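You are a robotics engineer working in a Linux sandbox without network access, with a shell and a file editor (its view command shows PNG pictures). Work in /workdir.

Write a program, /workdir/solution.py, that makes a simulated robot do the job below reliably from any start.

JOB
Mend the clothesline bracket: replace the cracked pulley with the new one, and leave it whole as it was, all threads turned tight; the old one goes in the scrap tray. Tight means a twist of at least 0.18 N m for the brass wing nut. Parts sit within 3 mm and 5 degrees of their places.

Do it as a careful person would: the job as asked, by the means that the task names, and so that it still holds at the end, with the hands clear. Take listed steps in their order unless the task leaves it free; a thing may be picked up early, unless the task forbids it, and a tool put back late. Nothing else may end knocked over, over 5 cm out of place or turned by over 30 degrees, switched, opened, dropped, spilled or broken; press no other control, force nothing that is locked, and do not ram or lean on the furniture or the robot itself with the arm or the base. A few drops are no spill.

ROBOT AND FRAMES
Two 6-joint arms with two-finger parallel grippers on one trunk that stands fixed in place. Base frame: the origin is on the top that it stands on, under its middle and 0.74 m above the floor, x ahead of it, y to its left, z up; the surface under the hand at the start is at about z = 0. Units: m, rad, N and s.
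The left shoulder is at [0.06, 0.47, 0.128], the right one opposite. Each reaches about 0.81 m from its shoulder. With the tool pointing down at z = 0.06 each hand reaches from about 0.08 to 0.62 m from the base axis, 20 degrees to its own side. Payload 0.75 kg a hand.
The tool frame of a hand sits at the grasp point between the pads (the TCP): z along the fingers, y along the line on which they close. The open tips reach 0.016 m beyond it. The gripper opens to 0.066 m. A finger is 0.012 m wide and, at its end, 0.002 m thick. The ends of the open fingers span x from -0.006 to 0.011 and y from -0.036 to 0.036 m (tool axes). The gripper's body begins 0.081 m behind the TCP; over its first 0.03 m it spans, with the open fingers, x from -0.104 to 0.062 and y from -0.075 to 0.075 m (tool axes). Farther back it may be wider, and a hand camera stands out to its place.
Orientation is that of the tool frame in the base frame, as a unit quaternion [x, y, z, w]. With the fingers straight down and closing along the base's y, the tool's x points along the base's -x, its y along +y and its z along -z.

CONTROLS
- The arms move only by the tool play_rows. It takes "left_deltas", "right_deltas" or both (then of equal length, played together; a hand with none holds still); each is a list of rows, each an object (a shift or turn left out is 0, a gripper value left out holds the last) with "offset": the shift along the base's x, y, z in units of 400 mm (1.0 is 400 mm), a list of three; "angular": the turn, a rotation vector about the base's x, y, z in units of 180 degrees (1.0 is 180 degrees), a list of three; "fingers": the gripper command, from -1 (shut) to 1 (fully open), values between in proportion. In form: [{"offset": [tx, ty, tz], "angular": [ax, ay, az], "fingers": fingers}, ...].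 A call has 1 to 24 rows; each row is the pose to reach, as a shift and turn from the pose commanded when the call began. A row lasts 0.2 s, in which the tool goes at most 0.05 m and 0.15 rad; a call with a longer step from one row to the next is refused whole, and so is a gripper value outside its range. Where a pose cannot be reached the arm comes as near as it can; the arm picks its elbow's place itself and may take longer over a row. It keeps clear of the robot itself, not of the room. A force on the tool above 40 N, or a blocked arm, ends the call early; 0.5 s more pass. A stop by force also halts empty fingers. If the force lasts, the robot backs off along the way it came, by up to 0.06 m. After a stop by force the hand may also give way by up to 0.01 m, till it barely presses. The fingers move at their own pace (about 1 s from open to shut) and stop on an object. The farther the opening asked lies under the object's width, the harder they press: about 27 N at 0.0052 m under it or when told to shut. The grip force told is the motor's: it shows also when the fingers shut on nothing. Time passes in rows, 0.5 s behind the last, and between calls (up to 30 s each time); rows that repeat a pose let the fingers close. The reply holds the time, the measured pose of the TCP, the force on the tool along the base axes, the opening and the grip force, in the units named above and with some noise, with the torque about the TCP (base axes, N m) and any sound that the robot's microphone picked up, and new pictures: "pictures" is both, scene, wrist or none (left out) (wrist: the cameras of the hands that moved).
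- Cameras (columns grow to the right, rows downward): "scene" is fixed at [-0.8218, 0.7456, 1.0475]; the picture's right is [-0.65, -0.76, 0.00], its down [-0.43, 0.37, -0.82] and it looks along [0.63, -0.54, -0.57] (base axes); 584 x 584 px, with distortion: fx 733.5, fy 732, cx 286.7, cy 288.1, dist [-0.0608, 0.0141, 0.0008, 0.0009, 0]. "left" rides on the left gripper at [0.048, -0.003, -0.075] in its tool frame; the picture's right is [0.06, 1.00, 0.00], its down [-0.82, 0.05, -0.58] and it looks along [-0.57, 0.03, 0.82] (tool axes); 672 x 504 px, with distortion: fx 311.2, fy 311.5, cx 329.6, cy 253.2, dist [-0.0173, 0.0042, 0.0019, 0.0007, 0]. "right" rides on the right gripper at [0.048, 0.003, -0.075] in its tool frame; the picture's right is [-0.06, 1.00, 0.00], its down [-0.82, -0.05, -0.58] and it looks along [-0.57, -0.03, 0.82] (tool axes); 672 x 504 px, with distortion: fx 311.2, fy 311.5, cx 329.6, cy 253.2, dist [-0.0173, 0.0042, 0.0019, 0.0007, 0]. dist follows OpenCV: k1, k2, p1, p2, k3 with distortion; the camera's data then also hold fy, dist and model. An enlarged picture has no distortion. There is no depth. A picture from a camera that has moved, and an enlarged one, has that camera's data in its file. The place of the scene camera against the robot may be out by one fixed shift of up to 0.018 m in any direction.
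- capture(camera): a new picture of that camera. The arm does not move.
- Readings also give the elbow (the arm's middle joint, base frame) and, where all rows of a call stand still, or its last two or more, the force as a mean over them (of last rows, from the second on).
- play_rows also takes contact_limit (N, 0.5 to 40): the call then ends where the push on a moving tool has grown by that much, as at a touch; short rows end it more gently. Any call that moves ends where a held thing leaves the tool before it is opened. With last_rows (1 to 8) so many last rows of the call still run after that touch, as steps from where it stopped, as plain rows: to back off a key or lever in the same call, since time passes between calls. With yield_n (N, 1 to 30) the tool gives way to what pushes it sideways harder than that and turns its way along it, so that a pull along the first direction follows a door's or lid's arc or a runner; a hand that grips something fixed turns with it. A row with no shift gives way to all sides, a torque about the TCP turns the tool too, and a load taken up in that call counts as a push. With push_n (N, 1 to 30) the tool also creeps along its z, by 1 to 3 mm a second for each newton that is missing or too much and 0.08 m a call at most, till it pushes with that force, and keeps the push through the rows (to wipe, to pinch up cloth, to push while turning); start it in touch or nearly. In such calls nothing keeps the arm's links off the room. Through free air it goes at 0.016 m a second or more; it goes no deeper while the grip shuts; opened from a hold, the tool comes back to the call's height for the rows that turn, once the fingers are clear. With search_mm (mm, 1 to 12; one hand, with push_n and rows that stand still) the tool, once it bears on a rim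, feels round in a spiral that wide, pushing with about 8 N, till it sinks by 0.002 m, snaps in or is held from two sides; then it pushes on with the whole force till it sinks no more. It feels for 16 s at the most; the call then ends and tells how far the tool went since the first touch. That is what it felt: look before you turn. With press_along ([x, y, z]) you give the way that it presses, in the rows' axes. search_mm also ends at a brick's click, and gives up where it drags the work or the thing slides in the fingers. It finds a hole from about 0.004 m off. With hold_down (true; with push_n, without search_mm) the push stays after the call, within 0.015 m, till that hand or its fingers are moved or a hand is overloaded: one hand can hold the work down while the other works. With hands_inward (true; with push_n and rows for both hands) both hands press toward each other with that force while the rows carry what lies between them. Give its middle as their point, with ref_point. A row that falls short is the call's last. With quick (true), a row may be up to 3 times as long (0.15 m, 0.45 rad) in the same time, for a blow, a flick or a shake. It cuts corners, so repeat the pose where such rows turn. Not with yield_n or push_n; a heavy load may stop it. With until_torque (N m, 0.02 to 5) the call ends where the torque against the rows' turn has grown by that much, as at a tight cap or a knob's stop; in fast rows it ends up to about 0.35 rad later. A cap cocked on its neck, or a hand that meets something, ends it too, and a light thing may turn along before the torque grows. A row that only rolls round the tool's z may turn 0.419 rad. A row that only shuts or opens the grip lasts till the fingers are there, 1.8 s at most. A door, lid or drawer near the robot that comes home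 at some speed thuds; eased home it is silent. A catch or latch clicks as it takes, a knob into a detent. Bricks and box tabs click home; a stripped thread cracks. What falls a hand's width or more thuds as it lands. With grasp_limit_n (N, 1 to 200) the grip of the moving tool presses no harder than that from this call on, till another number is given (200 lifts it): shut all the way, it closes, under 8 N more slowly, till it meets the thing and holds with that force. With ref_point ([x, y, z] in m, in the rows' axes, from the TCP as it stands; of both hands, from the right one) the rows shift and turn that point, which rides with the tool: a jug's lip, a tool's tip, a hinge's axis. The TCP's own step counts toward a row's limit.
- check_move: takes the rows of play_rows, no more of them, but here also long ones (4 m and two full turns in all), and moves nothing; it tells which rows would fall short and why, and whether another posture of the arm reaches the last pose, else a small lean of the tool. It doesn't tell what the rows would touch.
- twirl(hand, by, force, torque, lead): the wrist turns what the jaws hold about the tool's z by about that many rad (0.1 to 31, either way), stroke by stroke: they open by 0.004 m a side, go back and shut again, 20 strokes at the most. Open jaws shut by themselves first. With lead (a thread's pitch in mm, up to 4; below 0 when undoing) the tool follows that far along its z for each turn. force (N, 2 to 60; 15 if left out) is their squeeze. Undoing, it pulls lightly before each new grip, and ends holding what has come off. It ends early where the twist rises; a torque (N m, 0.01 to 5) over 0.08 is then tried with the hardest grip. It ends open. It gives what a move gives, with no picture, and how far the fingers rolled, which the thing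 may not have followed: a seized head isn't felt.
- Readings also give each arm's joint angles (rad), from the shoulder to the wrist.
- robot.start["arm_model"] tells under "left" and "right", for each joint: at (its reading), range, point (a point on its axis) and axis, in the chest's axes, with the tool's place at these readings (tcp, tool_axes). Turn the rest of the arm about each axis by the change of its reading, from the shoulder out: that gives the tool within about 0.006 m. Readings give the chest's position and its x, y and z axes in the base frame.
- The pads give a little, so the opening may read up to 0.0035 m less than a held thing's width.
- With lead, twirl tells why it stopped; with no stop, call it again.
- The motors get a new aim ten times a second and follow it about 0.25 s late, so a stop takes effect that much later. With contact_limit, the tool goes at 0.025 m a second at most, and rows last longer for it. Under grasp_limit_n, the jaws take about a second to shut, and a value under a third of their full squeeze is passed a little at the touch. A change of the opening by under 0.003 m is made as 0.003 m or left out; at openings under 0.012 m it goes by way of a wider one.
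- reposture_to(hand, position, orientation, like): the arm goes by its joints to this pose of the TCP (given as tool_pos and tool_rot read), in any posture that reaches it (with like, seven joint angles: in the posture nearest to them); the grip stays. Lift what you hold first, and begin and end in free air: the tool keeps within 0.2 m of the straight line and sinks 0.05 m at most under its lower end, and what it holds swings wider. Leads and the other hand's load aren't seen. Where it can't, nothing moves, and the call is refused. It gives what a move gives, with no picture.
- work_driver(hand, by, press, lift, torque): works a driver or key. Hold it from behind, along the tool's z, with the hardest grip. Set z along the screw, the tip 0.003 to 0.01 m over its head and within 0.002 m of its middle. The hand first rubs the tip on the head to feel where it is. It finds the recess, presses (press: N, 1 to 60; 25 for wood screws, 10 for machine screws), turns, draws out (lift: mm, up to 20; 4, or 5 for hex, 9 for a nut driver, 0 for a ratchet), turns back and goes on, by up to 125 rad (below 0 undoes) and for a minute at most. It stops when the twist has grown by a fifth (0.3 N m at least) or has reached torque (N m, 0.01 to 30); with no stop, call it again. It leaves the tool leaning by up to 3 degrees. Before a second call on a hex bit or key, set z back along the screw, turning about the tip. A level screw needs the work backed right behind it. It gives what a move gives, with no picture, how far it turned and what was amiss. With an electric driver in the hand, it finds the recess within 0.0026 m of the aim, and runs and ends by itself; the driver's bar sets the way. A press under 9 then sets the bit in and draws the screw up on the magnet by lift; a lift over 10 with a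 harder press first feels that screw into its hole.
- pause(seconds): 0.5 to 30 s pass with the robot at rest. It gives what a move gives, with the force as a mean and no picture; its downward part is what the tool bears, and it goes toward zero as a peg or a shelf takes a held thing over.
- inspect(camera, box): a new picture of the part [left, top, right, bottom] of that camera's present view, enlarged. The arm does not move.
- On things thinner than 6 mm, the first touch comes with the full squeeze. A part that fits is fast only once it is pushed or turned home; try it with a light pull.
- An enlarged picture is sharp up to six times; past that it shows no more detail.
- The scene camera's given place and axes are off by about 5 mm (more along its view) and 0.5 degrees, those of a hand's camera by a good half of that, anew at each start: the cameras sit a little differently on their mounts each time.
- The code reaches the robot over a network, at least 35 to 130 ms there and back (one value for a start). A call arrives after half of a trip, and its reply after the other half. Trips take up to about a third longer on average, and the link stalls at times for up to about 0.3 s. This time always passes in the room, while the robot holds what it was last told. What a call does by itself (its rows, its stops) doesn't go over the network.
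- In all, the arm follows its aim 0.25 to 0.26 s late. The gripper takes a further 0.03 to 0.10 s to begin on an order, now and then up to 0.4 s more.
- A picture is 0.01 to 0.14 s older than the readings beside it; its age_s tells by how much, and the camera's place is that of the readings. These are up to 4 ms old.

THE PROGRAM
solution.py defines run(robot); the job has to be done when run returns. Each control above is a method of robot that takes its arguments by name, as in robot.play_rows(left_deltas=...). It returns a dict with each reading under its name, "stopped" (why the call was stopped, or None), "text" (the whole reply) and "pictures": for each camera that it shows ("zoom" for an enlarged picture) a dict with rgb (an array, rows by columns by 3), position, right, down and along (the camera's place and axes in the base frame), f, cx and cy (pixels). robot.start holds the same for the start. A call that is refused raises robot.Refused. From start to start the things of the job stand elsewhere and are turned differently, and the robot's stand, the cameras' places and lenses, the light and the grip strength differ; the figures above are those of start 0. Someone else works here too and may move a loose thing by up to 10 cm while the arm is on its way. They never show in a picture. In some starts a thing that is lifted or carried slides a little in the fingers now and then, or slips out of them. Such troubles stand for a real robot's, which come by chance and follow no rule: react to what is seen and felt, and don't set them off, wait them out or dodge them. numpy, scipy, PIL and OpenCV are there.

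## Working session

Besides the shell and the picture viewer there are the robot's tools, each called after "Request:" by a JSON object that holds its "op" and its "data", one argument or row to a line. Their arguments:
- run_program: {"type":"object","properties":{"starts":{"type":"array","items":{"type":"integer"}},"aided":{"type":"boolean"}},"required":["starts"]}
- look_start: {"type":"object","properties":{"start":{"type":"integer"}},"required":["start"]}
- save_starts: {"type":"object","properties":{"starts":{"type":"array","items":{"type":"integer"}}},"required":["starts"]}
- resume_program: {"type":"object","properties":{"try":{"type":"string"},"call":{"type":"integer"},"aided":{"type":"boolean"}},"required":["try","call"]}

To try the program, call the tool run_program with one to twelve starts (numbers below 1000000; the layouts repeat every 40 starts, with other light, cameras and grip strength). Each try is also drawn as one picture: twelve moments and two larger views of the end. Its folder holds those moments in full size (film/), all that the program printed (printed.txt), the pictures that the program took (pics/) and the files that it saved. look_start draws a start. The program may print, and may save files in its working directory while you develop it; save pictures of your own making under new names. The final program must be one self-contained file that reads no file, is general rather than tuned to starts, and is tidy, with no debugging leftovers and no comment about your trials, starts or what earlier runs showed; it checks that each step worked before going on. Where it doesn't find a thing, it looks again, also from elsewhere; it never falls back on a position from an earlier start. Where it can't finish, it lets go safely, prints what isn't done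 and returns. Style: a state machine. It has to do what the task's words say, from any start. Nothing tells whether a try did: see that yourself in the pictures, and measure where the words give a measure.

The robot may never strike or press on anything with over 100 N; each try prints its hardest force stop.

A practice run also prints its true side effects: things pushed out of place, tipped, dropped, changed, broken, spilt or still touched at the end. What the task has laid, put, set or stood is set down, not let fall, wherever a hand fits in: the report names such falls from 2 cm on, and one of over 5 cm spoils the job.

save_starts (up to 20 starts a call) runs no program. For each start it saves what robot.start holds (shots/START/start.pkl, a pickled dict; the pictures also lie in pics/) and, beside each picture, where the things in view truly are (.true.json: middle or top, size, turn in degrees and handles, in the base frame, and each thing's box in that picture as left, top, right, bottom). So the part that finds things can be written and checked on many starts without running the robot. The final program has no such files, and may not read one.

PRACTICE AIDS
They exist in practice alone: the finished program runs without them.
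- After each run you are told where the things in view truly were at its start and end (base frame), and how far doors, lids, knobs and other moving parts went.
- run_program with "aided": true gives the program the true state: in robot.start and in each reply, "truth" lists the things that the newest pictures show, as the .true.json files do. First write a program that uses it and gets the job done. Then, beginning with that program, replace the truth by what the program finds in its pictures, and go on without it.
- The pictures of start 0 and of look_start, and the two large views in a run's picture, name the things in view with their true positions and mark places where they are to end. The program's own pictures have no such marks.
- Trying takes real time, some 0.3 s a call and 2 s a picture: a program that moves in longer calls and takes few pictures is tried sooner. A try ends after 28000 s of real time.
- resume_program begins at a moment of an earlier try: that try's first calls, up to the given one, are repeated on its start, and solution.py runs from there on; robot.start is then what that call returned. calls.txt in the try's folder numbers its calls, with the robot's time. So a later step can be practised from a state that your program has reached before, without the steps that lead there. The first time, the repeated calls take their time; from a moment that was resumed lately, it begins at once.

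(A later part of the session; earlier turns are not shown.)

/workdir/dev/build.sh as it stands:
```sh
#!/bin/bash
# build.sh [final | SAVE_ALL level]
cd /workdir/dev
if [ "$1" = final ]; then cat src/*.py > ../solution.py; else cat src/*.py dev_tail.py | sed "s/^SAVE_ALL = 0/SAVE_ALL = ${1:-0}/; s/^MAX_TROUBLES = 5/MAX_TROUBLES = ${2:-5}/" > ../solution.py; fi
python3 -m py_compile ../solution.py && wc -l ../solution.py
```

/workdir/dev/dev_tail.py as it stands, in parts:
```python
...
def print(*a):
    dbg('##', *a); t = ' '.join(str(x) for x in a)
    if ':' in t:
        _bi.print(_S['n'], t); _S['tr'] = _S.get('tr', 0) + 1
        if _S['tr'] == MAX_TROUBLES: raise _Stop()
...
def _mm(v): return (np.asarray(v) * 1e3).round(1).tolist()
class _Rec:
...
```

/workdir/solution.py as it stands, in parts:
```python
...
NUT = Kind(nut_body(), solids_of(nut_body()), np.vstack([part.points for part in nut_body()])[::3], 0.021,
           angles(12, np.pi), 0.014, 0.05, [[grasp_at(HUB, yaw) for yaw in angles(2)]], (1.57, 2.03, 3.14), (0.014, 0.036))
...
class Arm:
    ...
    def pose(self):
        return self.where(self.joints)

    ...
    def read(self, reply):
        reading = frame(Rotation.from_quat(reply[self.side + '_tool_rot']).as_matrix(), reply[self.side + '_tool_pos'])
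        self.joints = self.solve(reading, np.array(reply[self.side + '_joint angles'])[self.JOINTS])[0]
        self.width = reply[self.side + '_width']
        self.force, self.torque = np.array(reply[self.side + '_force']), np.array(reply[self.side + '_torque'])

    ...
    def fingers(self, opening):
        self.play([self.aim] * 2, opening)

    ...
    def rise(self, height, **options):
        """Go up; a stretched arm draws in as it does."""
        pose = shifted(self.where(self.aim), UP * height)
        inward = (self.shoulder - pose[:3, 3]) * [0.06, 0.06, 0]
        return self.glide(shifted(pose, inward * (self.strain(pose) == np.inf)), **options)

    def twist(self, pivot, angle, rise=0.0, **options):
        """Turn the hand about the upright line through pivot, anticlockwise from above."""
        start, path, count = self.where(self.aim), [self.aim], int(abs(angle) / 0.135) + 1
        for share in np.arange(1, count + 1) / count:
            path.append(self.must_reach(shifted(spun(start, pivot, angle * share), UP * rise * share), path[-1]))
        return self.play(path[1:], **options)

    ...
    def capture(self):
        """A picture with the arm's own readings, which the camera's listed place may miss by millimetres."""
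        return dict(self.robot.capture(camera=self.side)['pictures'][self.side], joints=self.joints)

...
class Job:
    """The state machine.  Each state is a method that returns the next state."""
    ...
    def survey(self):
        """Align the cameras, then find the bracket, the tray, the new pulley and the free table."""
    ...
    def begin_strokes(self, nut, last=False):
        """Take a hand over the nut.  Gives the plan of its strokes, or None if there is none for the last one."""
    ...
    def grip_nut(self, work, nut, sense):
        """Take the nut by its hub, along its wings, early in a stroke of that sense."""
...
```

```bash
cd /workdir/dev; cat tight.py; python3 tight.py 044 | head -30; cd ../runs/045_start338; ls; wc calls.txt; sed -n '700,704p' calls.txt | cut -c1-400
```

```text
import sys, re, glob, numpy as np
for f in sorted(sum((glob.glob(f'/workdir/runs/{r}_start*/dbg.txt') for r in sys.argv[1:]), [])):
    L = open(f).read().split('\n'); on = False; out = []; cur = ''
    for l in L:
        if '##' in l:
            if cur: out.append(cur); cur = ''
            on = 'tighten' in l or 'inspect' in l
        if not on: continue
        m = re.search(r'twist (\S+) Tz (\S+) F (.*?\]) w (\S+) j7 (\S+)', l)
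        if m: cur += (' |%s@%s' % (m[2], m[5]) if float(m[1]) < -0.07 else ' %s' % m[2][1:])
        m = re.search(r'follow wing.*TRUE \[(.*?)\] y(\S+)', l)
        if m and (float(m[1].split(',')[2]) < 99.5) and not cur.endswith('y%d' % ((-90 - int(m[2]) + 90) % 180 - 90)): cur += ' y%d' % ((-90 - int(m[2]) + 90) % 180 - 90)
    if cur: out.append(cur)
    print(f.split('/')[-2]); [print('    ', o[-190:]) for o in out]
044_start312
      |0.12@-0.53 |0.11@-0.53 |0.14@-0.53 |0.06@-0.54 |0.11@-0.53 |0.1@-0.53 |0.07@-0.53 |0.12@-0.53 |0.11@-0.53 |0.13@-0.54 |0.09@-0.54 |0.13@-0.53 |-0.19@1.82 .24 .28 .31 .35 .41 .45 .52
     09@-0.28 |0.09@-0.28 |0.12@-0.28 |0.1@-0.28 |0.1@-0.28 |0.08@-0.29 |0.13@-0.29 |0.12@-0.29 |0.09@-0.29 |0.08@-0.28 |0.16@-0.28 |0.12@-0.28 |-0.19@2.16 .23 .27 .29 .34 .35 .38 .36 .39 .49 .51
044_start313
      |0.11@2.43 |0.13@2.44 |0.08@2.44 |0.12@2.44 |0.1@2.44 |0.13@2.44 |0.12@2.44 |0.15@2.44 |0.09@2.44 |0.12@2.44 |0.16@2.44 |0.14@2.43 |-0.09@0.37 .28 .3 .28 .32 .37 .42 .45 .52 .52
     2.67 |0.1@2.67 |0.09@2.67 |0.11@2.66 |0.12@2.67 |0.11@2.67 |0.1@2.67 |0.13@2.67 |0.12@2.67 |0.11@2.66 |0.13@2.67 |-0.16@0.26 .27 .28 .28 .3 .36 .36 .36 .47 .49 |-0.07@0.59 .28 .25 .39 .53 .6
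044_start314
     14@-0.36 |0.12@-0.35 |0.15@-0.36 |0.09@-0.36 |0.13@-0.35 |0.13@-0.36 |0.12@-0.35 |0.08@-0.35 |0.09@-0.36 |0.06@-0.36 |0.13@-0.35 |0.05@-0.35 |-0.2@2.10 .24 .3 .33 .35 .32 .32 .39 .41 .44 .48
      |0.13@2.78 |0.16@2.78 |0.14@2.78 |0.13@2.79 |0.16@2.78 |0.16@2.78 |0.12@2.78 |0.13@2.78 |0.12@2.78 |0.13@2.78 |0.12@2.78 |0.18@2.78 |-0.1@0.46 .31 .28 .28 .31 .39 .41 .46 .48 .53
044_start315
      |0.13@2.38 |0.14@2.38 |0.14@2.39 |0.09@2.38 |0.08@2.39 |0.11@2.39 |0.1@2.39 |0.09@2.40 |0.12@2.39 |0.09@2.38 |0.13@2.39 |0.15@2.38 |-0.2@0.04 .24 .29 .29 .3 .32 .37 .41 .45 .47 .52
      |0.13@2.63 |0.1@2.63 |0.13@2.62 |0.12@2.63 |0.1@2.62 |0.12@2.63 |0.11@2.62 |0.15@2.62 |0.09@2.62 |0.11@2.63 |0.13@2.63 |0.12@2.62 |-0.17@0.47 .26 .27 .29 .27 .3 .37 .37 .43 .5 .56
044_start316
      |0.07@2.65 |0.12@2.65 |0.12@2.65 |0.08@2.66 |0.08@2.66 |0.14@2.65 |0.11@2.65 |0.1@2.64 |0.11@2.65 |0.09@2.65 |0.1@2.65 |0.17@2.65 |-0.11@0.32 .26 .25 .34 .29 .35 .37 .39 .51 .51
      |0.1@2.81 |0.12@2.81 |0.11@2.82 |0.08@2.81 |0.1@2.81 |0.07@2.81 |0.13@2.81 |0.08@2.81 |0.11@2.81 |0.07@2.81 |0.07@2.81 |0.09@2.81 |-0.18@0.38 .22 .24 .29 .32 .31 .38 .43 .43 .47
044_start317
      |0.13@2.36 |0.12@2.36 |0.16@2.35 |0.12@2.36 |0.11@2.35 |0.16@2.36 |0.14@2.36 |0.06@2.36 |0.12@2.36 |0.09@2.36 |0.13@2.36 |0.11@2.36 |-0.14@-0.04 .22 .27 .29 .32 .3 .37 .4 .45 .47 .55
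      |0.09@2.08 |0.11@2.09 |0.1@2.08 |0.06@2.09 |0.1@2.09 |0.09@2.09 |0.08@2.08 |0.06@2.08 |0.14@2.09 |0.09@2.08 |0.1@2.08 |0.1@2.08 |-0.09@0.21 .27 .31 .31 .34 .33 .38 .39 .46 .49
044_start318
      |0.13@2.62 |0.12@2.62 |0.11@2.62 |0.12@2.62 |0.11@2.61 |0.09@2.62 |0.13@2.63 |0.14@2.62 |0.13@2.62 |0.13@2.62 |0.12@2.62 |0.12@2.62 |-0.25@0.29 .22 .31 .34 .35 .38 .43 .43 .5 .51
      |0.13@2.79 |0.13@2.79 |0.08@2.78 |0.1@2.78 |0.08@2.78 |0.1@2.79 |0.11@2.78 |0.09@2.79 |0.12@2.79 |0.12@2.78 |0.09@2.79 |0.1@2.79 |-0.17@0.35 .22 .31 .32 .35 .34 .34 .42 .37 .49 .54
044_start319
     67 |0.14@2.68 |0.1@2.67 |0.14@2.67 |0.14@2.67 |0.15@2.67 |0.15@2.68 |0.15@2.68 |0.15@2.67 |0.16@2.68 |0.16@2.67 |-0.12@0.39 .3 .29 .32 .33 .36 .43 .44 .49 .53 |-0.08@0.70 .31 .36 .44 .53 .62
      |0.12@2.83 |0.11@2.83 |0.13@2.83 |0.08@2.82 |0.11@2.83 |0.13@2.83 |0.08@2.83 |0.13@2.83 |0.14@2.83 |0.16@2.83 |0.1@2.83 |0.15@2.83 |-0.1@0.43 .29 .31 .36 .39 .42 .43 .5 .6
044_start320
      |0.14@2.65 |0.16@2.65 |0.08@2.66 |0.11@2.65 |0.17@2.65 |0.13@2.66 |0.12@2.65 |0.12@2.65 |0.14@2.65 |0.13@2.65 |0.15@2.65 |0.12@2.66 |-0.15@0.33 .27 .32 .37 .36 .39 .42 .44 .53 .54
      |0.13@2.81 |0.13@2.82 |0.12@2.82 |0.1@2.82 |0.14@2.82 |0.12@2.82 |0.12@2.82 |0.1@2.82 |0.11@2.82 |0.09@2.82 |0.12@2.81 |0.09@2.81 |-0.16@0.74 .32 .31 .37 .41 .42 .46 .44 .53
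044_start321
      |0.1@2.70 |0.11@2.70 |0.13@2.70 |0.1@2.70 |0.12@2.69 |0.11@2.70 |0.09@2.70 |0.13@2.70 |0.1@2.70 |0.13@2.70 |0.11@2.70 |0.14@2.70 |-0.24@0.33 .2 .31 .3 .33 .34 .38 .45 .46 .49 .57
      |0.12@2.89 |0.09@2.87 |0.1@2.88 |0.1@2.88 |0.09@2.88 |0.07@2.88 |0.09@2.88 |0.07@2.88 |0.1@2.88 |0.11@2.88 |0.11@2.88 |0.12@2.88 |-0.22@0.53 .24 .31 .33 .34 .33 .4 .42 .49 .51
calls.txt
film
film.png
pics
printed.txt
solution.py
  880  3520 19329 calls.txt
700 1404.6 s play_rows
701 1405.5 s play_rows
702 1408.0 s play_rows
703 1408.8 s play_rows
704 1410.3 s play_rows
```

```bash
cd /workdir/dev; sed -n '1,45p;100,135p' dev_tail.py | cut -c1-260; cd ../runs/045_start338; awk '{print $4}' calls.txt | sed -n '590,880p' | cut -c1 | tr -d '\n' | fold -w 100; echo; sed -n '700,730p' calls.txt | awk '{printf "%s:%s:%s ", $1,$2,substr($4,1,1)}'
```

```text
# ---- development instrumentation (not part of the final program) ----
import pickle as _pk, time as _time, builtins as _bi, os as _os
np.set_printoptions(precision=4, suppress=True, linewidth=250)
_LOG = open('dbg.txt', 'w'); _S = {'n': 0, 't': 0, 'truth': None, 'shot': 0, 'last': None, 'pic': None}
def dbg(*a): _bi.print('%4d %6.1f' % (_S['n'], _S['t']), *a, file=_LOG, flush=True)
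class _Stop(Exception): pass
def print(*a):
    dbg('##', *a); t = ' '.join(str(x) for x in a)
    if ':' in t:
        _bi.print(_S['n'], t); _S['tr'] = _S.get('tr', 0) + 1
        if _S['tr'] == MAX_TROUBLES: raise _Stop()
MAX_TROUBLES = 5
def _mm(v): return (np.asarray(v) * 1e3).round(1).tolist()
class _Rec:
    def __init__(s, robot): s._r = robot; s.start = robot.start; s.Refused = robot.Refused
    def __getattr__(s, name):
        f = getattr(s._r, name)
        def call(**k):
            _S['n'] += 1
            try: r = f(**k)
            except s.Refused as e: dbg('   REFUSED', name, str(e)[:200]); raise
            _S['t'] = r.get('time', _S['t'])
            if _S['t'] > 2700: dbg('## TIME'); raise _Stop()
            if name == 'capture': _S['truth'] = r.get('truth'); _S['pic'] = list(r['pictures'].values())[0]
            if name == 'check_move' and 'fall short' in r['text']: dbg('   check:', r['text'][:400])
            if name == 'play_rows':
                h = 'left' if 'left_deltas' in k else 'right'
                x = [l for l in r['text'].split('\n') if not l.startswith(('left_', 'right_', 'chest', 'time', 'truth', 'stops so')) and 'joints allow' not in l]
                o = {a: b for a, b in k.items() if 'deltas' not in a and a != 'press_along'}
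                if x or o or np.linalg.norm(r[h + '_force']) > 22: dbg('   play', h, len(k[h + '_deltas']), o, _mm(r[h + '_tool_pos']), 'F', r[h + '_force'], 'Tz', r[h + '_torque'][2], 'w', r[h + '_width'], [l[:110] for l in x] or '')
            return r
        return call
def _true(th, pose):
    key = {'wing nut': 'brass wing nut', 'new pulley': 'pulley'}.get(th.name, th.name)
    T = [t for t in _S['truth'] or [] if t['name'] == key and 'centre' in t]
    if not T or pose is None: return ''
    t = min(T, key=lambda t: np.linalg.norm(t['centre'] - pose[:3, 3])); c = apply(pose, UP * th.kind.height / 2)
    return 'TRUE %s y%d t%d err %s' % (_mm(t['centre']), t['yaw'], t['tilt'], _mm(c - t['centre']))
def _p(pose): return 'None' if pose is None else '%s y%.0f t%.1f' % (_mm(pose[:3, 3]), np.degrees(yaw_of(pose)), np.degrees(tilt_of(pose) if tilt_of(pose) < 2.2 else tilt_of(pose) - np.pi))
def _save(view, body, pose, held, tag, ok):
    if not hasattr(view, 'pic') or (ok and not _os.environ.get('ALL') and not SAVE_ALL): return
    pic = view.pic; K = np.eye(3); K[:2, :2] = np.diag(view.focus); K[:2, 2] = view.centre
    name = 'v%04d_%s%s' % (view.n, tag, '' if ok else '_FAIL')
    @_wrap(Planner, _n)
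    def _(f, s, *a, _n=_n):
        t = _time.process_time(); m = f(s, *a); dbg(' plan', _n, 'none' if m.arm is None else '%s %.2f %s %s' % (m.arm.side, m.cost, _p(m.pose), m.way.round(2)), '%.1fs' % (_time.process_time() - t)); return m
@_wrap(Planner, 'rake')
def _(f, s, th):
    t = _time.process_time(); m, d = f(s, th); dbg(' plan rake', 'none' if m.arm is None else '%s %.2f %s %s %s' % (m.arm.side, m.cost, _p(m.pose), m.way.round(2), _mm(d)), '%.1fs' % (_time.process_time() - t)); return m, d
@_wrap(Planner, 'route')
def _(f, s, arm, pose):
    t = _time.process_time(); r = f(s, arm, pose); dbg('  route', arm.side, [(arm.where(q)[:3, 3] * 1e3).round().astype(int).tolist() for q in r], '%.1fs' % (_time.process_time() - t)); return r
SAVE_ALL = 0
def run(robot):
    job = Job(_Rec(robot))
    try: job.run()
    except _Stop: pass
    except Exception:
        import traceback; dbg(traceback.format_exc()); _bi.print(traceback.format_exc()[-600:])
    dbg('bracket', _p(job.room.bracket), [a.slack for a in job.arms])
    _bi.print('calls', _S['n'], 'time', _S['t'])
ppcppppppppcppppppppcppppppppcppppppppcppppppppcppppppcpppppppcppppppcppppppcppppppppcpppppppppppppc
cpcppppcpcppppppppppcpcppppppppcppppppppcppppppppcppppppcpppppppcppppppppcpppcpcppppppppcpppppppcppp
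pppppcpcppppppppcpppcpppppppcpppppppccccpppcpcpppcppppppppppppccppcpcccpcccpcpcccpcccpccpcc
700:1404.6:p 701:1405.5:p 702:1408.0:p 703:1408.8:p 704:1410.3:p 705:1411.1:p 706:1413.4:p 707:1417.3:p 708:1420.8:p 709:1424.3:p 710:1424.4:c 711:1428.7:p 712:1428.8:c 713:1431.2:p 714:1432.1:p 715:1441.3:p 716:1442.2:p 717:1443.6:p 718:1444.6:p 719:1446.9:p 720:1450.8:p 721:1450.9:c 722:1453.3:p 723:1462.1:p 724:1463.5:p 725:1464.4:p 726:1466.8:p 727:1470.6:p 728:1474.1:p 729:1477.6:p 730:1477.7:c 
```

```bash
cd /workdir/dev; cp ../solution.py final_045.py; ./build.sh 0 8; cat >> ../solution.py <<'E'


def run(robot):
    job = Job(_Rec(robot)); room = job.room
    room.old.place, room.new.place = None, 'seat'
    search = room.search
    room.search = lambda views, thing, fallen=False: thing is not room.new and search(views, thing, fallen)
    job.survey()
    for nut in room.nuts:
        work = job.begin_strokes(nut); arm = work.arm
        work = job.begin_strokes(nut, True) or work; arm = work.arm
        def yaw():
            arm.capture()
            T = [t for t in _S['truth'] if t['name'] == 'brass wing nut']
            return min(T, key=lambda t: np.linalg.norm(t['centre'] - nut.pose[:3, 3]))['yaw'] if T else None
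        idle = []
        for k in range(6):
            arm.twist(nut.pose[:3, 3], -0.06); idle.append(arm.torque[2])
        _bi.print('nut at', _mm(nut.pose[:3, 3]), 'yaw', yaw(), 'idle', np.round(idle, 2))
        job.grip_nut(work, nut, -1)
        out = [(round(arm.torque[2], 2), yaw())]
        for k in range(12):
            arm.twist(nut.pose[:3, 3], -0.05); out.append((round(float(arm.torque[2]), 2), yaw()))
            if arm.torque[2] > 0.6: break
        _bi.print(out)
        arm.fingers(NUT.opening); arm.rise(0.055)
E
```

```text
1812 ../solution.py
```

Request:
{"op": "resume_program", "data": {
  "try": "045_start338",
  "call": 880,
  "aided": true
}}

```text
start 338: the program crashed; ended at 1825 s after 0 calls; force stops 0; side effects: none; picture: runs/046_start338/film.png
truly, at the start (base frame, m): pulley middle [0.195, -0.015, 0.068], turned -90.0 degrees; pulley middle [0.018, -0.267, 0.009], turned -110.0 degrees; pulley middle [0.195, -0.195, 0.068], turned -90.0 degrees; keeper bar middle [0.195, -0.105, 0.083], turned -90.0 degrees; brass wing nut middle [0.195, -0.015, 0.099], turned -90.0 degrees; brass wing nut middle [0.195, -0.195, 0.099], turned -90.0 degrees; cracked pulley middle [0.195, -0.105, 0.068], turned -90.0 degrees; scrap tray top [0.23, 0.195, 0.004], turned -86.0 degrees; leaflet middle [0.435, -0.16, 0.133], turned -75.0 degrees; scrap tray middle [0.23, 0.195, 0.014], turned -86.0 degrees
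truly, at the end (base frame, m): pulley middle [0.195, -0.015, 0.068], turned -90.0 degrees; pulley middle [0.195, -0.105, 0.068], turned -16.0 degrees; pulley middle [0.195, -0.195, 0.068], turned -90.0 degrees; keeper bar middle [0.195, -0.106, 0.083], turned -90.0 degrees; brass wing nut middle [0.195, -0.015, 0.099], turned 73.0 degrees; brass wing nut middle [0.195, -0.195, 0.099], turned 48.0 degrees; cracked pulley middle [0.23, 0.198, 0.013], turned -176.0 degrees; scrap tray top [0.23, 0.195, 0.004], turned -86.0 degrees; scrap tray middle [0.23, 0.195, 0.014], turned -86.0 degrees; leaflet middle [0.435, -0.16, 0.133], turned -75.0 degrees
Traceback (most recent call last):
  File "solution.py", line 1816, in run
    job = Job(_Rec(robot)); room = job.room
  File "solution.py", line 1202, in __init__
    self.arms = [Arm(robot, 'left'), Arm(robot, 'right')]
                 ~~~^^^^^^^^^^^^^^^
  File "solution.py", line 489, in __init__
    self.listed_mount = inverse(self.chain(self.joints)[0]) @ camera_pose(robot.start['pictures'][side])
                                                                          ~~~~~~~~~~~~~~~~~~~~~~~^^^^^^
KeyError: 'left'
```

```bash
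cd /workdir/dev; python3 - <<'E'
p='../solution.py'
s=open(p).read()
old="    job = Job(_Rec(robot)); room = job.room\n"
assert s.count(old)==1
new="""    rec = _Rec(robot)
    reply = robot.play_rows(left_deltas=[{}] * 4, right_deltas=[{}] * 4)
    rec.start = dict(robot.start); rec.start.update({k: v for k, v in reply.items() if k != 'pictures'})
    rec.start['pictures'] = {side: robot.capture(camera=side)['pictures'][side] for side in ('left', 'right')}
    job = Job(rec); room = job.room
"""
open(p,'w').write(s.replace(old,new))
E
python3 -m py_compile ../solution.py
```

```text
(no output)
```

Request:
{"op": "resume_program", "data": {
  "try": "045_start338",
  "call": 880,
  "aided": true
}}

```text
start 338: the program ran to its end; ended at 1982 s after 141 calls; force stops 0; side effects: none; picture: runs/047_start338/film.png
truly, at the start (base frame, m): pulley middle [0.195, -0.015, 0.068], turned -90.0 degrees; pulley middle [0.018, -0.267, 0.009], turned -110.0 degrees; pulley middle [0.195, -0.195, 0.068], turned -90.0 degrees; keeper bar middle [0.195, -0.105, 0.083], turned -90.0 degrees; brass wing nut middle [0.195, -0.015, 0.099], turned -90.0 degrees; brass wing nut middle [0.195, -0.195, 0.099], turned -90.0 degrees; cracked pulley middle [0.195, -0.105, 0.068], turned -90.0 degrees; scrap tray top [0.23, 0.195, 0.004], turned -86.0 degrees; leaflet middle [0.435, -0.16, 0.133], turned -75.0 degrees; scrap tray middle [0.23, 0.195, 0.014], turned -86.0 degrees
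truly, at the end (base frame, m): pulley middle [0.195, -0.015, 0.068], turned -90.0 degrees; pulley middle [0.195, -0.105, 0.068], turned -16.0 degrees; pulley middle [0.195, -0.195, 0.068], turned -90.0 degrees; keeper bar middle [0.195, -0.106, 0.083], turned -90.0 degrees; brass wing nut middle [0.195, -0.015, 0.099], turned 72.0 degrees; brass wing nut middle [0.195, -0.195, 0.099], turned 48.0 degrees; cracked pulley middle [0.23, 0.198, 0.013], turned -176.0 degrees; scrap tray top [0.23, 0.195, 0.004], turned -86.0 degrees; scrap tray middle [0.23, 0.195, 0.014], turned -86.0 degrees; leaflet middle [0.435, -0.16, 0.133], turned -75.0 degrees
nut at [193.2, -193.2, 84.8] yaw 48.0 idle [0.06 0.08 0.1  0.07 0.07 0.11]
[(np.float64(-0.06), 48.0), (0.11, 48.0), (0.13, 48.0), (0.13, 48.0), (0.15, 48.0), (0.03, 48.0), (0.05, 48.0), (0.12, 48.0), (0.18, 48.0), (0.26, 48.0), (0.31, 48.0), (0.33, 48.0), (0.44, 48.0)]
nut at [194.3, -12.0, 81.9] yaw 73.0 idle [0.07 0.05 0.08 0.1  0.07 0.08]
[(np.float64(0.01), 73.0), (0.21, 73.0), (0.19, 73.0), (0.12, 73.0), (0.15, 73.0), (0.13, 73.0), (0.05, 73.0), (0.11, 73.0), (0.23, 73.0), (0.3, 73.0), (0.32, 73.0), (0.33, 72.0), (0.41, 72.0)]
```

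```bash
cd /workdir/dev; rm -rf src_ctx11a; cp -r src src_ctx11a; ./build.sh 1 8
```

```text
1812 ../solution.py
```

Request:
{"op": "run_program", "data": {
  "starts": [339,340,341,342,343,344,345,346,347,348,349,350]
}}

```text
start 339: the program ran to its end; ended at 1863 s after 921 calls; force stops 0; side effects: none; picture: runs/048_start339/film.png
truly, at the start (base frame, m): pulley middle [0.195, -0.015, 0.068], turned -90.0 degrees; pulley middle [0.234, -0.436, 0.009], turned -57.0 degrees; pulley middle [0.195, -0.195, 0.068], turned -90.0 degrees; keeper bar middle [0.195, -0.105, 0.083], turned -90.0 degrees; brass wing nut middle [0.195, -0.015, 0.099], turned -90.0 degrees; brass wing nut middle [0.195, -0.195, 0.099], turned -90.0 degrees; cracked pulley middle [0.195, -0.105, 0.068], turned -90.0 degrees; scrap tray top [0.23, 0.195, 0.004], turned -86.0 degrees; scrap tray middle [0.23, 0.195, 0.014], turned -86.0 degrees; leaflet middle [0.55, -0.033, 0.133], turned -81.0 degrees
truly, at the end (base frame, m): pulley middle [0.195, -0.015, 0.068], turned -90.0 degrees; pulley middle [0.196, -0.105, 0.068], turned -148.0 degrees; pulley middle [0.195, -0.195, 0.068], turned -90.0 degrees; keeper bar middle [0.195, -0.104, 0.083], turned -90.0 degrees; brass wing nut middle [0.195, -0.015, 0.099], turned 57.0 degrees; brass wing nut middle [0.195, -0.195, 0.099], turned 51.0 degrees; cracked pulley middle [0.23, 0.198, 0.013], turned -176.0 degrees; scrap tray top [0.23, 0.195, 0.004], turned -86.0 degrees; scrap tray middle [0.23, 0.195, 0.014], turned -86.0 degrees
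921 Done: the bracket is mended.
calls 921 time 1862.4

start 340: the program ran to its end; ended at 1798 s after 907 calls; force stops 0; side effects: none; picture: runs/048_start340/film.png
truly, at the start (base frame, m): pulley middle [0.295, -0.015, 0.068], turned -90.0 degrees; pulley middle [0.189, -0.351, 0.009], turned 42.0 degrees; pulley middle [0.295, -0.195, 0.068], turned -90.0 degrees; keeper bar middle [0.295, -0.105, 0.083], turned -90.0 degrees; brass wing nut middle [0.295, -0.015, 0.099], turned -90.0 degrees; brass wing nut middle [0.295, -0.195, 0.099], turned -90.0 degrees; cracked pulley middle [0.295, -0.105, 0.068], turned -90.0 degrees; scrap tray top [0.33, 0.195, 0.004], turned -86.0 degrees; scrap tray middle [0.33, 0.195, 0.014], turned -86.0 degrees; leaflet middle [0.584, -0.013, 0.133], turned -79.0 degrees
truly, at the end (base frame, m): pulley middle [0.295, -0.015, 0.068], turned -90.0 degrees; pulley middle [0.295, -0.105, 0.068], turned -69.0 degrees; pulley middle [0.295, -0.195, 0.068], turned -90.0 degrees; keeper bar middle [0.296, -0.104, 0.083], turned -90.0 degrees; brass wing nut middle [0.295, -0.015, 0.099], turned 53.0 degrees; brass wing nut middle [0.295, -0.195, 0.099], turned 49.0 degrees; cracked pulley middle [0.331, 0.199, 0.013], turned 0.0 degrees; scrap tray top [0.33, 0.196, 0.004], turned -86.0 degrees; scrap tray middle [0.33, 0.196, 0.014], turned -86.0 degrees
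907 Done: the bracket is mended.
calls 907 time 1797.1

start 341: the program ran to its end; ended at 1853 s after 910 calls; force stops 0; side effects: none; picture: runs/048_start341/film.png
truly, at the start (base frame, m): pulley middle [0.195, -0.015, 0.068], turned -90.0 degrees; pulley middle [0.237, -0.096, 0.009], turned 169.0 degrees; pulley middle [0.195, -0.195, 0.068], turned -90.0 degrees; keeper bar middle [0.195, -0.105, 0.083], turned -90.0 degrees; brass wing nut middle [0.195, -0.015, 0.099], turned -90.0 degrees; brass wing nut middle [0.195, -0.195, 0.099], turned -90.0 degrees; cracked pulley middle [0.195, -0.105, 0.068], turned -90.0 degrees; scrap tray top [0.23, 0.195, 0.004], turned -86.0 degrees; leaflet middle [0.532, -0.12, 0.133], turned -81.0 degrees; scrap tray middle [0.23, 0.195, 0.014], turned -86.0 degrees
truly, at the end (base frame, m): pulley middle [0.195, -0.015, 0.068], turned -90.0 degrees; pulley middle [0.195, -0.105, 0.068], turned 80.0 degrees; pulley middle [0.195, -0.195, 0.068], turned -90.0 degrees; keeper bar middle [0.196, -0.105, 0.083], turned -90.0 degrees; brass wing nut middle [0.195, -0.015, 0.099], turned 52.0 degrees; brass wing nut middle [0.195, -0.195, 0.099], turned 51.0 degrees; cracked pulley middle [0.23, 0.198, 0.013], turned -168.0 degrees; scrap tray top [0.23, 0.195, 0.004], turned -86.0 degrees; scrap tray middle [0.23, 0.195, 0.014], turned -86.0 degrees
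329 lay_aside: the keeper bar slipped in the fingers
910 Done: the bracket is mended.
calls 910 time 1852.4

start 342: the program ran to its end; ended at 1781 s after 901 calls; force stops 0; side effects: none; picture: runs/048_start342/film.png
truly, at the start (base frame, m): pulley middle [0.155, -0.035, 0.068], turned 90.0 degrees; pulley middle [0.236, 0.277, 0.009], turned 1.0 degrees; pulley middle [0.155, 0.145, 0.068], turned 90.0 degrees; keeper bar middle [0.155, 0.055, 0.083], turned 90.0 degrees; brass wing nut middle [0.155, -0.035, 0.099], turned 90.0 degrees; brass wing nut middle [0.155, 0.145, 0.099], turned 90.0 degrees; cracked pulley middle [0.155, 0.055, 0.068], turned 90.0 degrees; scrap tray middle [0.134, 0.027, 0.014], turned 16.0 degrees
truly, at the end (base frame, m): pulley middle [0.155, -0.035, 0.068], turned 90.0 degrees; pulley middle [0.155, 0.055, 0.068], turned 46.0 degrees; pulley middle [0.155, 0.145, 0.068], turned 90.0 degrees; keeper bar middle [0.154, 0.056, 0.083], turned 90.0 degrees; brass wing nut middle [0.155, -0.035, 0.099], turned 54.0 degrees; brass wing nut middle [0.155, 0.145, 0.099], turned -126.0 degrees; cracked pulley middle [0.101, 0.031, 0.013], turned -7.0 degrees; scrap tray top [0.109, 0.036, 0.004], turned 17.0 degrees
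901 Done: the bracket is mended.
calls 901 time 1780.6

start 343: the program ran to its end; ended at 1783 s after 925 calls; force stops 0; side effects: none; picture: runs/048_start343/film.png
truly, at the start (base frame, m): pulley middle [0.195, 0.085, 0.068], turned -90.0 degrees; pulley middle [0.046, -0.121, 0.009], turned 92.0 degrees; pulley middle [0.195, -0.095, 0.068], turned -90.0 degrees; keeper bar middle [0.195, -0.005, 0.083], turned -90.0 degrees; brass wing nut middle [0.195, 0.085, 0.099], turned -90.0 degrees; brass wing nut middle [0.195, -0.095, 0.099], turned -90.0 degrees; cracked pulley middle [0.195, -0.005, 0.068], turned -90.0 degrees; scrap tray top [0.17, -0.019, 0.004], turned 34.0 degrees; leaflet middle [0.435, 0.138, 0.133], turned -88.0 degrees; scrap tray middle [0.17, -0.019, 0.014], turned 34.0 degrees
truly, at the end (base frame, m): pulley middle [0.195, 0.085, 0.068], turned -90.0 degrees; pulley middle [0.195, -0.005, 0.068], turned 46.0 degrees; pulley middle [0.195, -0.095, 0.068], turned -90.0 degrees; keeper bar middle [0.195, -0.005, 0.083], turned -90.0 degrees; brass wing nut middle [0.195, 0.085, 0.099], turned -127.0 degrees; brass wing nut middle [0.195, -0.095, 0.099], turned 52.0 degrees; cracked pulley middle [0.145, -0.016, 0.013], turned 169.0 degrees; scrap tray top [0.153, -0.012, 0.004], turned 33.0 degrees; leaflet middle [0.435, 0.138, 0.133], turned -88.0 degrees
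925 Done: the bracket is mended.
calls 925 time 1782.7

start 344: the program ran to its end; ended at 1988 s after 964 calls; force stops 0; side effects: none; picture: runs/048_start344/film.png
truly, at the start (base frame, m): pulley middle [0.295, 0.085, 0.068], turned -90.0 degrees; pulley middle [0.184, -0.207, 0.009], turned -145.0 degrees; pulley middle [0.295, -0.095, 0.068], turned -90.0 degrees; keeper bar middle [0.295, -0.005, 0.083], turned -90.0 degrees; brass wing nut middle [0.295, 0.085, 0.099], turned -90.0 degrees; brass wing nut middle [0.295, -0.095, 0.099], turned -90.0 degrees; cracked pulley middle [0.295, -0.005, 0.068], turned -90.0 degrees; scrap tray top [0.204, -0.002, 0.004], turned 154.0 degrees; leaflet middle [0.538, -0.091, 0.133], turned -80.0 degrees; scrap tray middle [0.204, -0.002, 0.014], turned 154.0 degrees
truly, at the end (base frame, m): pulley middle [0.295, 0.085, 0.068], turned -90.0 degrees; pulley middle [0.295, -0.005, 0.068], turned 75.0 degrees; pulley middle [0.295, -0.095, 0.068], turned -90.0 degrees; keeper bar middle [0.296, -0.006, 0.083], turned -90.0 degrees; brass wing nut middle [0.295, 0.085, 0.099], turned 54.0 degrees; brass wing nut middle [0.295, -0.095, 0.099], turned 49.0 degrees; cracked pulley middle [0.206, -0.002, 0.013], turned -116.0 degrees; scrap tray top [0.204, -0.002, 0.004], turned 154.0 degrees
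964 Done: the bracket is mended.
calls 964 time 1987.8

start 345: the program ran to its end; ended at 1674 s after 834 calls; force stops 0; side effects: none; picture: runs/048_start345/film.png
truly, at the start (base frame, m): pulley middle [0.145, -0.065, 0.068], turned -90.0 degrees; pulley middle [-0.08, -0.122, 0.009], turned 19.0 degrees; pulley middle [0.145, -0.245, 0.068], turned -90.0 degrees; keeper bar middle [0.145, -0.155, 0.083], turned -90.0 degrees; brass wing nut middle [0.145, -0.065, 0.099], turned -90.0 degrees; brass wing nut middle [0.145, -0.245, 0.099], turned -90.0 degrees; cracked pulley middle [0.145, -0.155, 0.068], turned -90.0 degrees; scrap tray top [0.18, 0.145, 0.004], turned -86.0 degrees; leaflet middle [0.454, -0.245, 0.133], turned -103.0 degrees
truly, at the end (base frame, m): pulley middle [0.145, -0.065, 0.068], turned -90.0 degrees; pulley middle [0.145, -0.155, 0.068], turned 106.0 degrees; pulley middle [0.145, -0.245, 0.068], turned -90.0 degrees; keeper bar middle [0.146, -0.156, 0.083], turned -90.0 degrees; brass wing nut middle [0.145, -0.065, 0.099], turned 55.0 degrees; brass wing nut middle [0.145, -0.245, 0.099], turned 49.0 degrees; cracked pulley middle [0.178, 0.153, 0.013], turned -175.0 degrees; scrap tray top [0.18, 0.148, 0.004], turned -86.0 degrees; leaflet middle [0.454, -0.245, 0.133], turned -103.0 degrees; scrap tray middle [0.18, 0.148, 0.014], turned -86.0 degrees
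834 Done: the bracket is mended.
calls 834 time 1673.1

start 346: the program ran to its end; ended at 1689 s after 850 calls; force stops 0; side effects: none; picture: runs/048_start346/film.png
truly, at the start (base frame, m): pulley middle [0.105, -0.035, 0.068], turned 90.0 degrees; pulley middle [0.228, 0.064, 0.009], turned -143.0 degrees; pulley middle [0.105, 0.145, 0.068], turned 90.0 degrees; keeper bar middle [0.105, 0.055, 0.083], turned 90.0 degrees; brass wing nut middle [0.105, -0.035, 0.099], turned 90.0 degrees; brass wing nut middle [0.105, 0.145, 0.099], turned 90.0 degrees; cracked pulley middle [0.105, 0.055, 0.068], turned 90.0 degrees; scrap tray top [0.07, -0.245, 0.004], turned 94.0 degrees; scrap tray middle [0.07, -0.245, 0.014], turned 94.0 degrees
truly, at the end (base frame, m): pulley middle [0.105, -0.035, 0.068], turned 90.0 degrees; pulley middle [0.105, 0.056, 0.068], turned -55.0 degrees; pulley middle [0.105, 0.145, 0.068], turned 90.0 degrees; keeper bar middle [0.104, 0.056, 0.083], turned 90.0 degrees; brass wing nut middle [0.105, -0.035, 0.099], turned -128.0 degrees; brass wing nut middle [0.105, 0.145, 0.099], turned -127.0 degrees; cracked pulley middle [0.066, -0.252, 0.013], turned -178.0 degrees; scrap tray top [0.07, -0.247, 0.004], turned 94.0 degrees; scrap tray middle [0.07, -0.247, 0.014], turned 94.0 degrees
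850 Done: the bracket is mended.
calls 850 time 1688.9

start 347: the program ran to its end; ended at 1621 s after 835 calls; force stops 0; side effects: none; picture: runs/048_start347/film.png
truly, at the start (base frame, m): pulley middle [0.195, -0.015, 0.068], turned -90.0 degrees; pulley middle [0.146, -0.093, 0.009], turned -64.0 degrees; pulley middle [0.195, -0.195, 0.068], turned -90.0 degrees; keeper bar middle [0.195, -0.105, 0.083], turned -90.0 degrees; brass wing nut middle [0.195, -0.015, 0.099], turned -90.0 degrees; brass wing nut middle [0.195, -0.195, 0.099], turned -90.0 degrees; cracked pulley middle [0.195, -0.105, 0.068], turned -90.0 degrees; scrap tray top [0.23, 0.195, 0.004], turned -86.0 degrees; leaflet middle [0.428, 0.033, 0.133], turned -94.0 degrees; scrap tray middle [0.23, 0.195, 0.014], turned -86.0 degrees
truly, at the end (base frame, m): pulley middle [0.195, -0.016, 0.068], turned -90.0 degrees; pulley middle [0.196, -0.105, 0.068], turned 30.0 degrees; pulley middle [0.195, -0.195, 0.068], turned -90.0 degrees; keeper bar middle [0.195, -0.106, 0.083], turned -90.0 degrees; brass wing nut middle [0.195, -0.015, 0.099], turned 54.0 degrees; brass wing nut middle [0.195, -0.195, 0.099], turned 53.0 degrees; cracked pulley middle [0.23, 0.197, 0.013], turned -176.0 degrees; scrap tray top [0.23, 0.195, 0.004], turned -86.0 degrees; scrap tray middle [0.23, 0.195, 0.014], turned -86.0 degrees
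835 Done: the bracket is mended.
calls 835 time 1620.4

start 348: the program ran to its end; ended at 1624 s after 733 calls; force stops 8, the hardest at 43 N; side effects: tendedero keeper is still touched; picture: runs/048_start348/film.png
truly, at the start (base frame, m): pulley middle [0.195, -0.015, 0.068], turned -90.0 degrees; pulley middle [0.316, -0.228, 0.009], turned 140.0 degrees; pulley middle [0.195, -0.195, 0.068], turned -90.0 degrees; keeper bar middle [0.195, -0.105, 0.083], turned -90.0 degrees; brass wing nut middle [0.195, -0.015, 0.099], turned -90.0 degrees; brass wing nut middle [0.195, -0.195, 0.099], turned -90.0 degrees; cracked pulley middle [0.195, -0.105, 0.068], turned -90.0 degrees; scrap tray top [0.23, 0.195, 0.004], turned -86.0 degrees; leaflet middle [0.54, -0.093, 0.133], turned -78.0 degrees; scrap tray middle [0.23, 0.195, 0.014], turned -86.0 degrees
truly, at the end (base frame, m): pulley middle [0.195, -0.015, 0.068], turned -90.0 degrees; pulley middle [0.195, -0.105, 0.068], turned 55.0 degrees; pulley middle [0.195, -0.195, 0.068], turned -90.0 degrees; keeper bar middle [0.196, -0.105, 0.083], turned -90.0 degrees; brass wing nut middle [0.153, -0.035, 0.011], turned -2.0 degrees; brass wing nut middle [0.195, -0.195, 0.105], turned 90.0 degrees; cracked pulley middle [0.229, 0.2, 0.013], turned -175.0 degrees; scrap tray top [0.23, 0.195, 0.004], turned -86.0 degrees; scrap tray middle [0.23, 0.195, 0.014], turned -86.0 degrees; leaflet middle [0.54, -0.093, 0.133], turned -78.0 degrees
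579 mount: the right arm fell short: stopped in row 5 (right hand): the force on the tool passed its limit at 42 N (the readings are from after the stop); the commanded pose is now the measured one
601 mount: the right arm fell short: stopped in row 5 (right hand): the force on the tool passed its limit at 43 N (the readings are from after the stop); the commanded pose is now the measured one
623 mount: the right arm fell short: stopped in row 5 (right hand): the force on the tool passed its limit at 43 N (the readings are from after the stop); the commanded pose is now the measured one
645 mount: the right arm fell short: stopped in row 5 (right hand): the force on the tool passed its limit at 41 N (the readings are from after the stop); the commanded pose is now the measured one
667 mount: the right arm fell short: stopped in row 5 (right hand): the force on the tool passed its limit at 42 N (the readings are from after the stop); the commanded pose is now the measured one
689 mount: the right arm fell short: stopped in row 5 (right hand): the force on the tool passed its limit at 43 N (the readings are from after the stop); the commanded pose is now the measured one
711 mount: the right arm fell short: stopped in row 5 (right hand): the force on the tool passed its limit at 42 N (the readings are from after the stop); the commanded pose is now the measured one
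733 mount: the right arm fell short: stopped in row 5 (right hand): the force on the tool passed its limit at 41 N (the readings are from after the stop); the commanded pose is now the measured one
calls 733 time 1624.1

start 349: the program ran to its end; ended at 1842 s after 901 calls; force stops 0; side effects: none; picture: runs/048_start349/film.png
truly, at the start (base frame, m): pulley middle [0.195, -0.015, 0.068], turned -90.0 degrees; pulley middle [0.152, -0.345, 0.009], turned -13.0 degrees; pulley middle [0.195, -0.195, 0.068], turned -90.0 degrees; keeper bar middle [0.195, -0.105, 0.083], turned -90.0 degrees; brass wing nut middle [0.195, -0.015, 0.099], turned -90.0 degrees; brass wing nut middle [0.195, -0.195, 0.099], turned -90.0 degrees; cracked pulley middle [0.195, -0.105, 0.068], turned -90.0 degrees; scrap tray top [0.23, 0.195, 0.004], turned -86.0 degrees; leaflet middle [0.457, -0.046, 0.133], turned -102.0 degrees; scrap tray middle [0.23, 0.195, 0.014], turned -86.0 degrees
truly, at the end (base frame, m): pulley middle [0.195, -0.015, 0.068], turned -90.0 degrees; pulley middle [0.195, -0.105, 0.068], turned -142.0 degrees; pulley middle [0.195, -0.195, 0.068], turned -90.0 degrees; keeper bar middle [0.195, -0.104, 0.083], turned -89.0 degrees; brass wing nut middle [0.195, -0.015, 0.099], turned -129.0 degrees; brass wing nut middle [0.195, -0.195, 0.099], turned 35.0 degrees; cracked pulley middle [0.229, 0.203, 0.013], turned -175.0 degrees; scrap tray top [0.23, 0.199, 0.004], turned -86.0 degrees; scrap tray middle [0.23, 0.199, 0.014], turned -86.0 degrees
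451 mount: the keeper bar is not where it was
901 Done: the bracket is mended.
calls 901 time 1841.8

start 350: the program ran to its end; ended at 1913 s after 920 calls; force stops 0; side effects: none; picture: runs/048_start350/film.png
truly, at the start (base frame, m): pulley middle [0.295, 0.085, 0.068], turned -90.0 degrees; pulley middle [0.265, -0.268, 0.009], turned 25.0 degrees; pulley middle [0.295, -0.095, 0.068], turned -90.0 degrees; keeper bar middle [0.295, -0.005, 0.083], turned -90.0 degrees; brass wing nut middle [0.295, 0.085, 0.099], turned -90.0 degrees; brass wing nut middle [0.295, -0.095, 0.099], turned -90.0 degrees; cracked pulley middle [0.295, -0.005, 0.068], turned -90.0 degrees; scrap tray middle [0.324, 0.043, 0.014], turned 128.0 degrees; leaflet middle [0.544, -0.02, 0.133], turned -94.0 degrees
truly, at the end (base frame, m): pulley middle [0.295, 0.085, 0.068], turned -90.0 degrees; pulley middle [0.295, -0.005, 0.068], turned -69.0 degrees; pulley middle [0.295, -0.095, 0.068], turned -90.0 degrees; keeper bar middle [0.295, -0.005, 0.083], turned -90.0 degrees; brass wing nut middle [0.295, 0.085, 0.099], turned 40.0 degrees; brass wing nut middle [0.295, -0.095, 0.099], turned 56.0 degrees; cracked pulley middle [0.359, 0.036, 0.013], turned 173.0 degrees; scrap tray top [0.352, 0.044, 0.004], turned 128.0 degrees
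920 Done: the bracket is mended.
calls 920 time 1912.6
```

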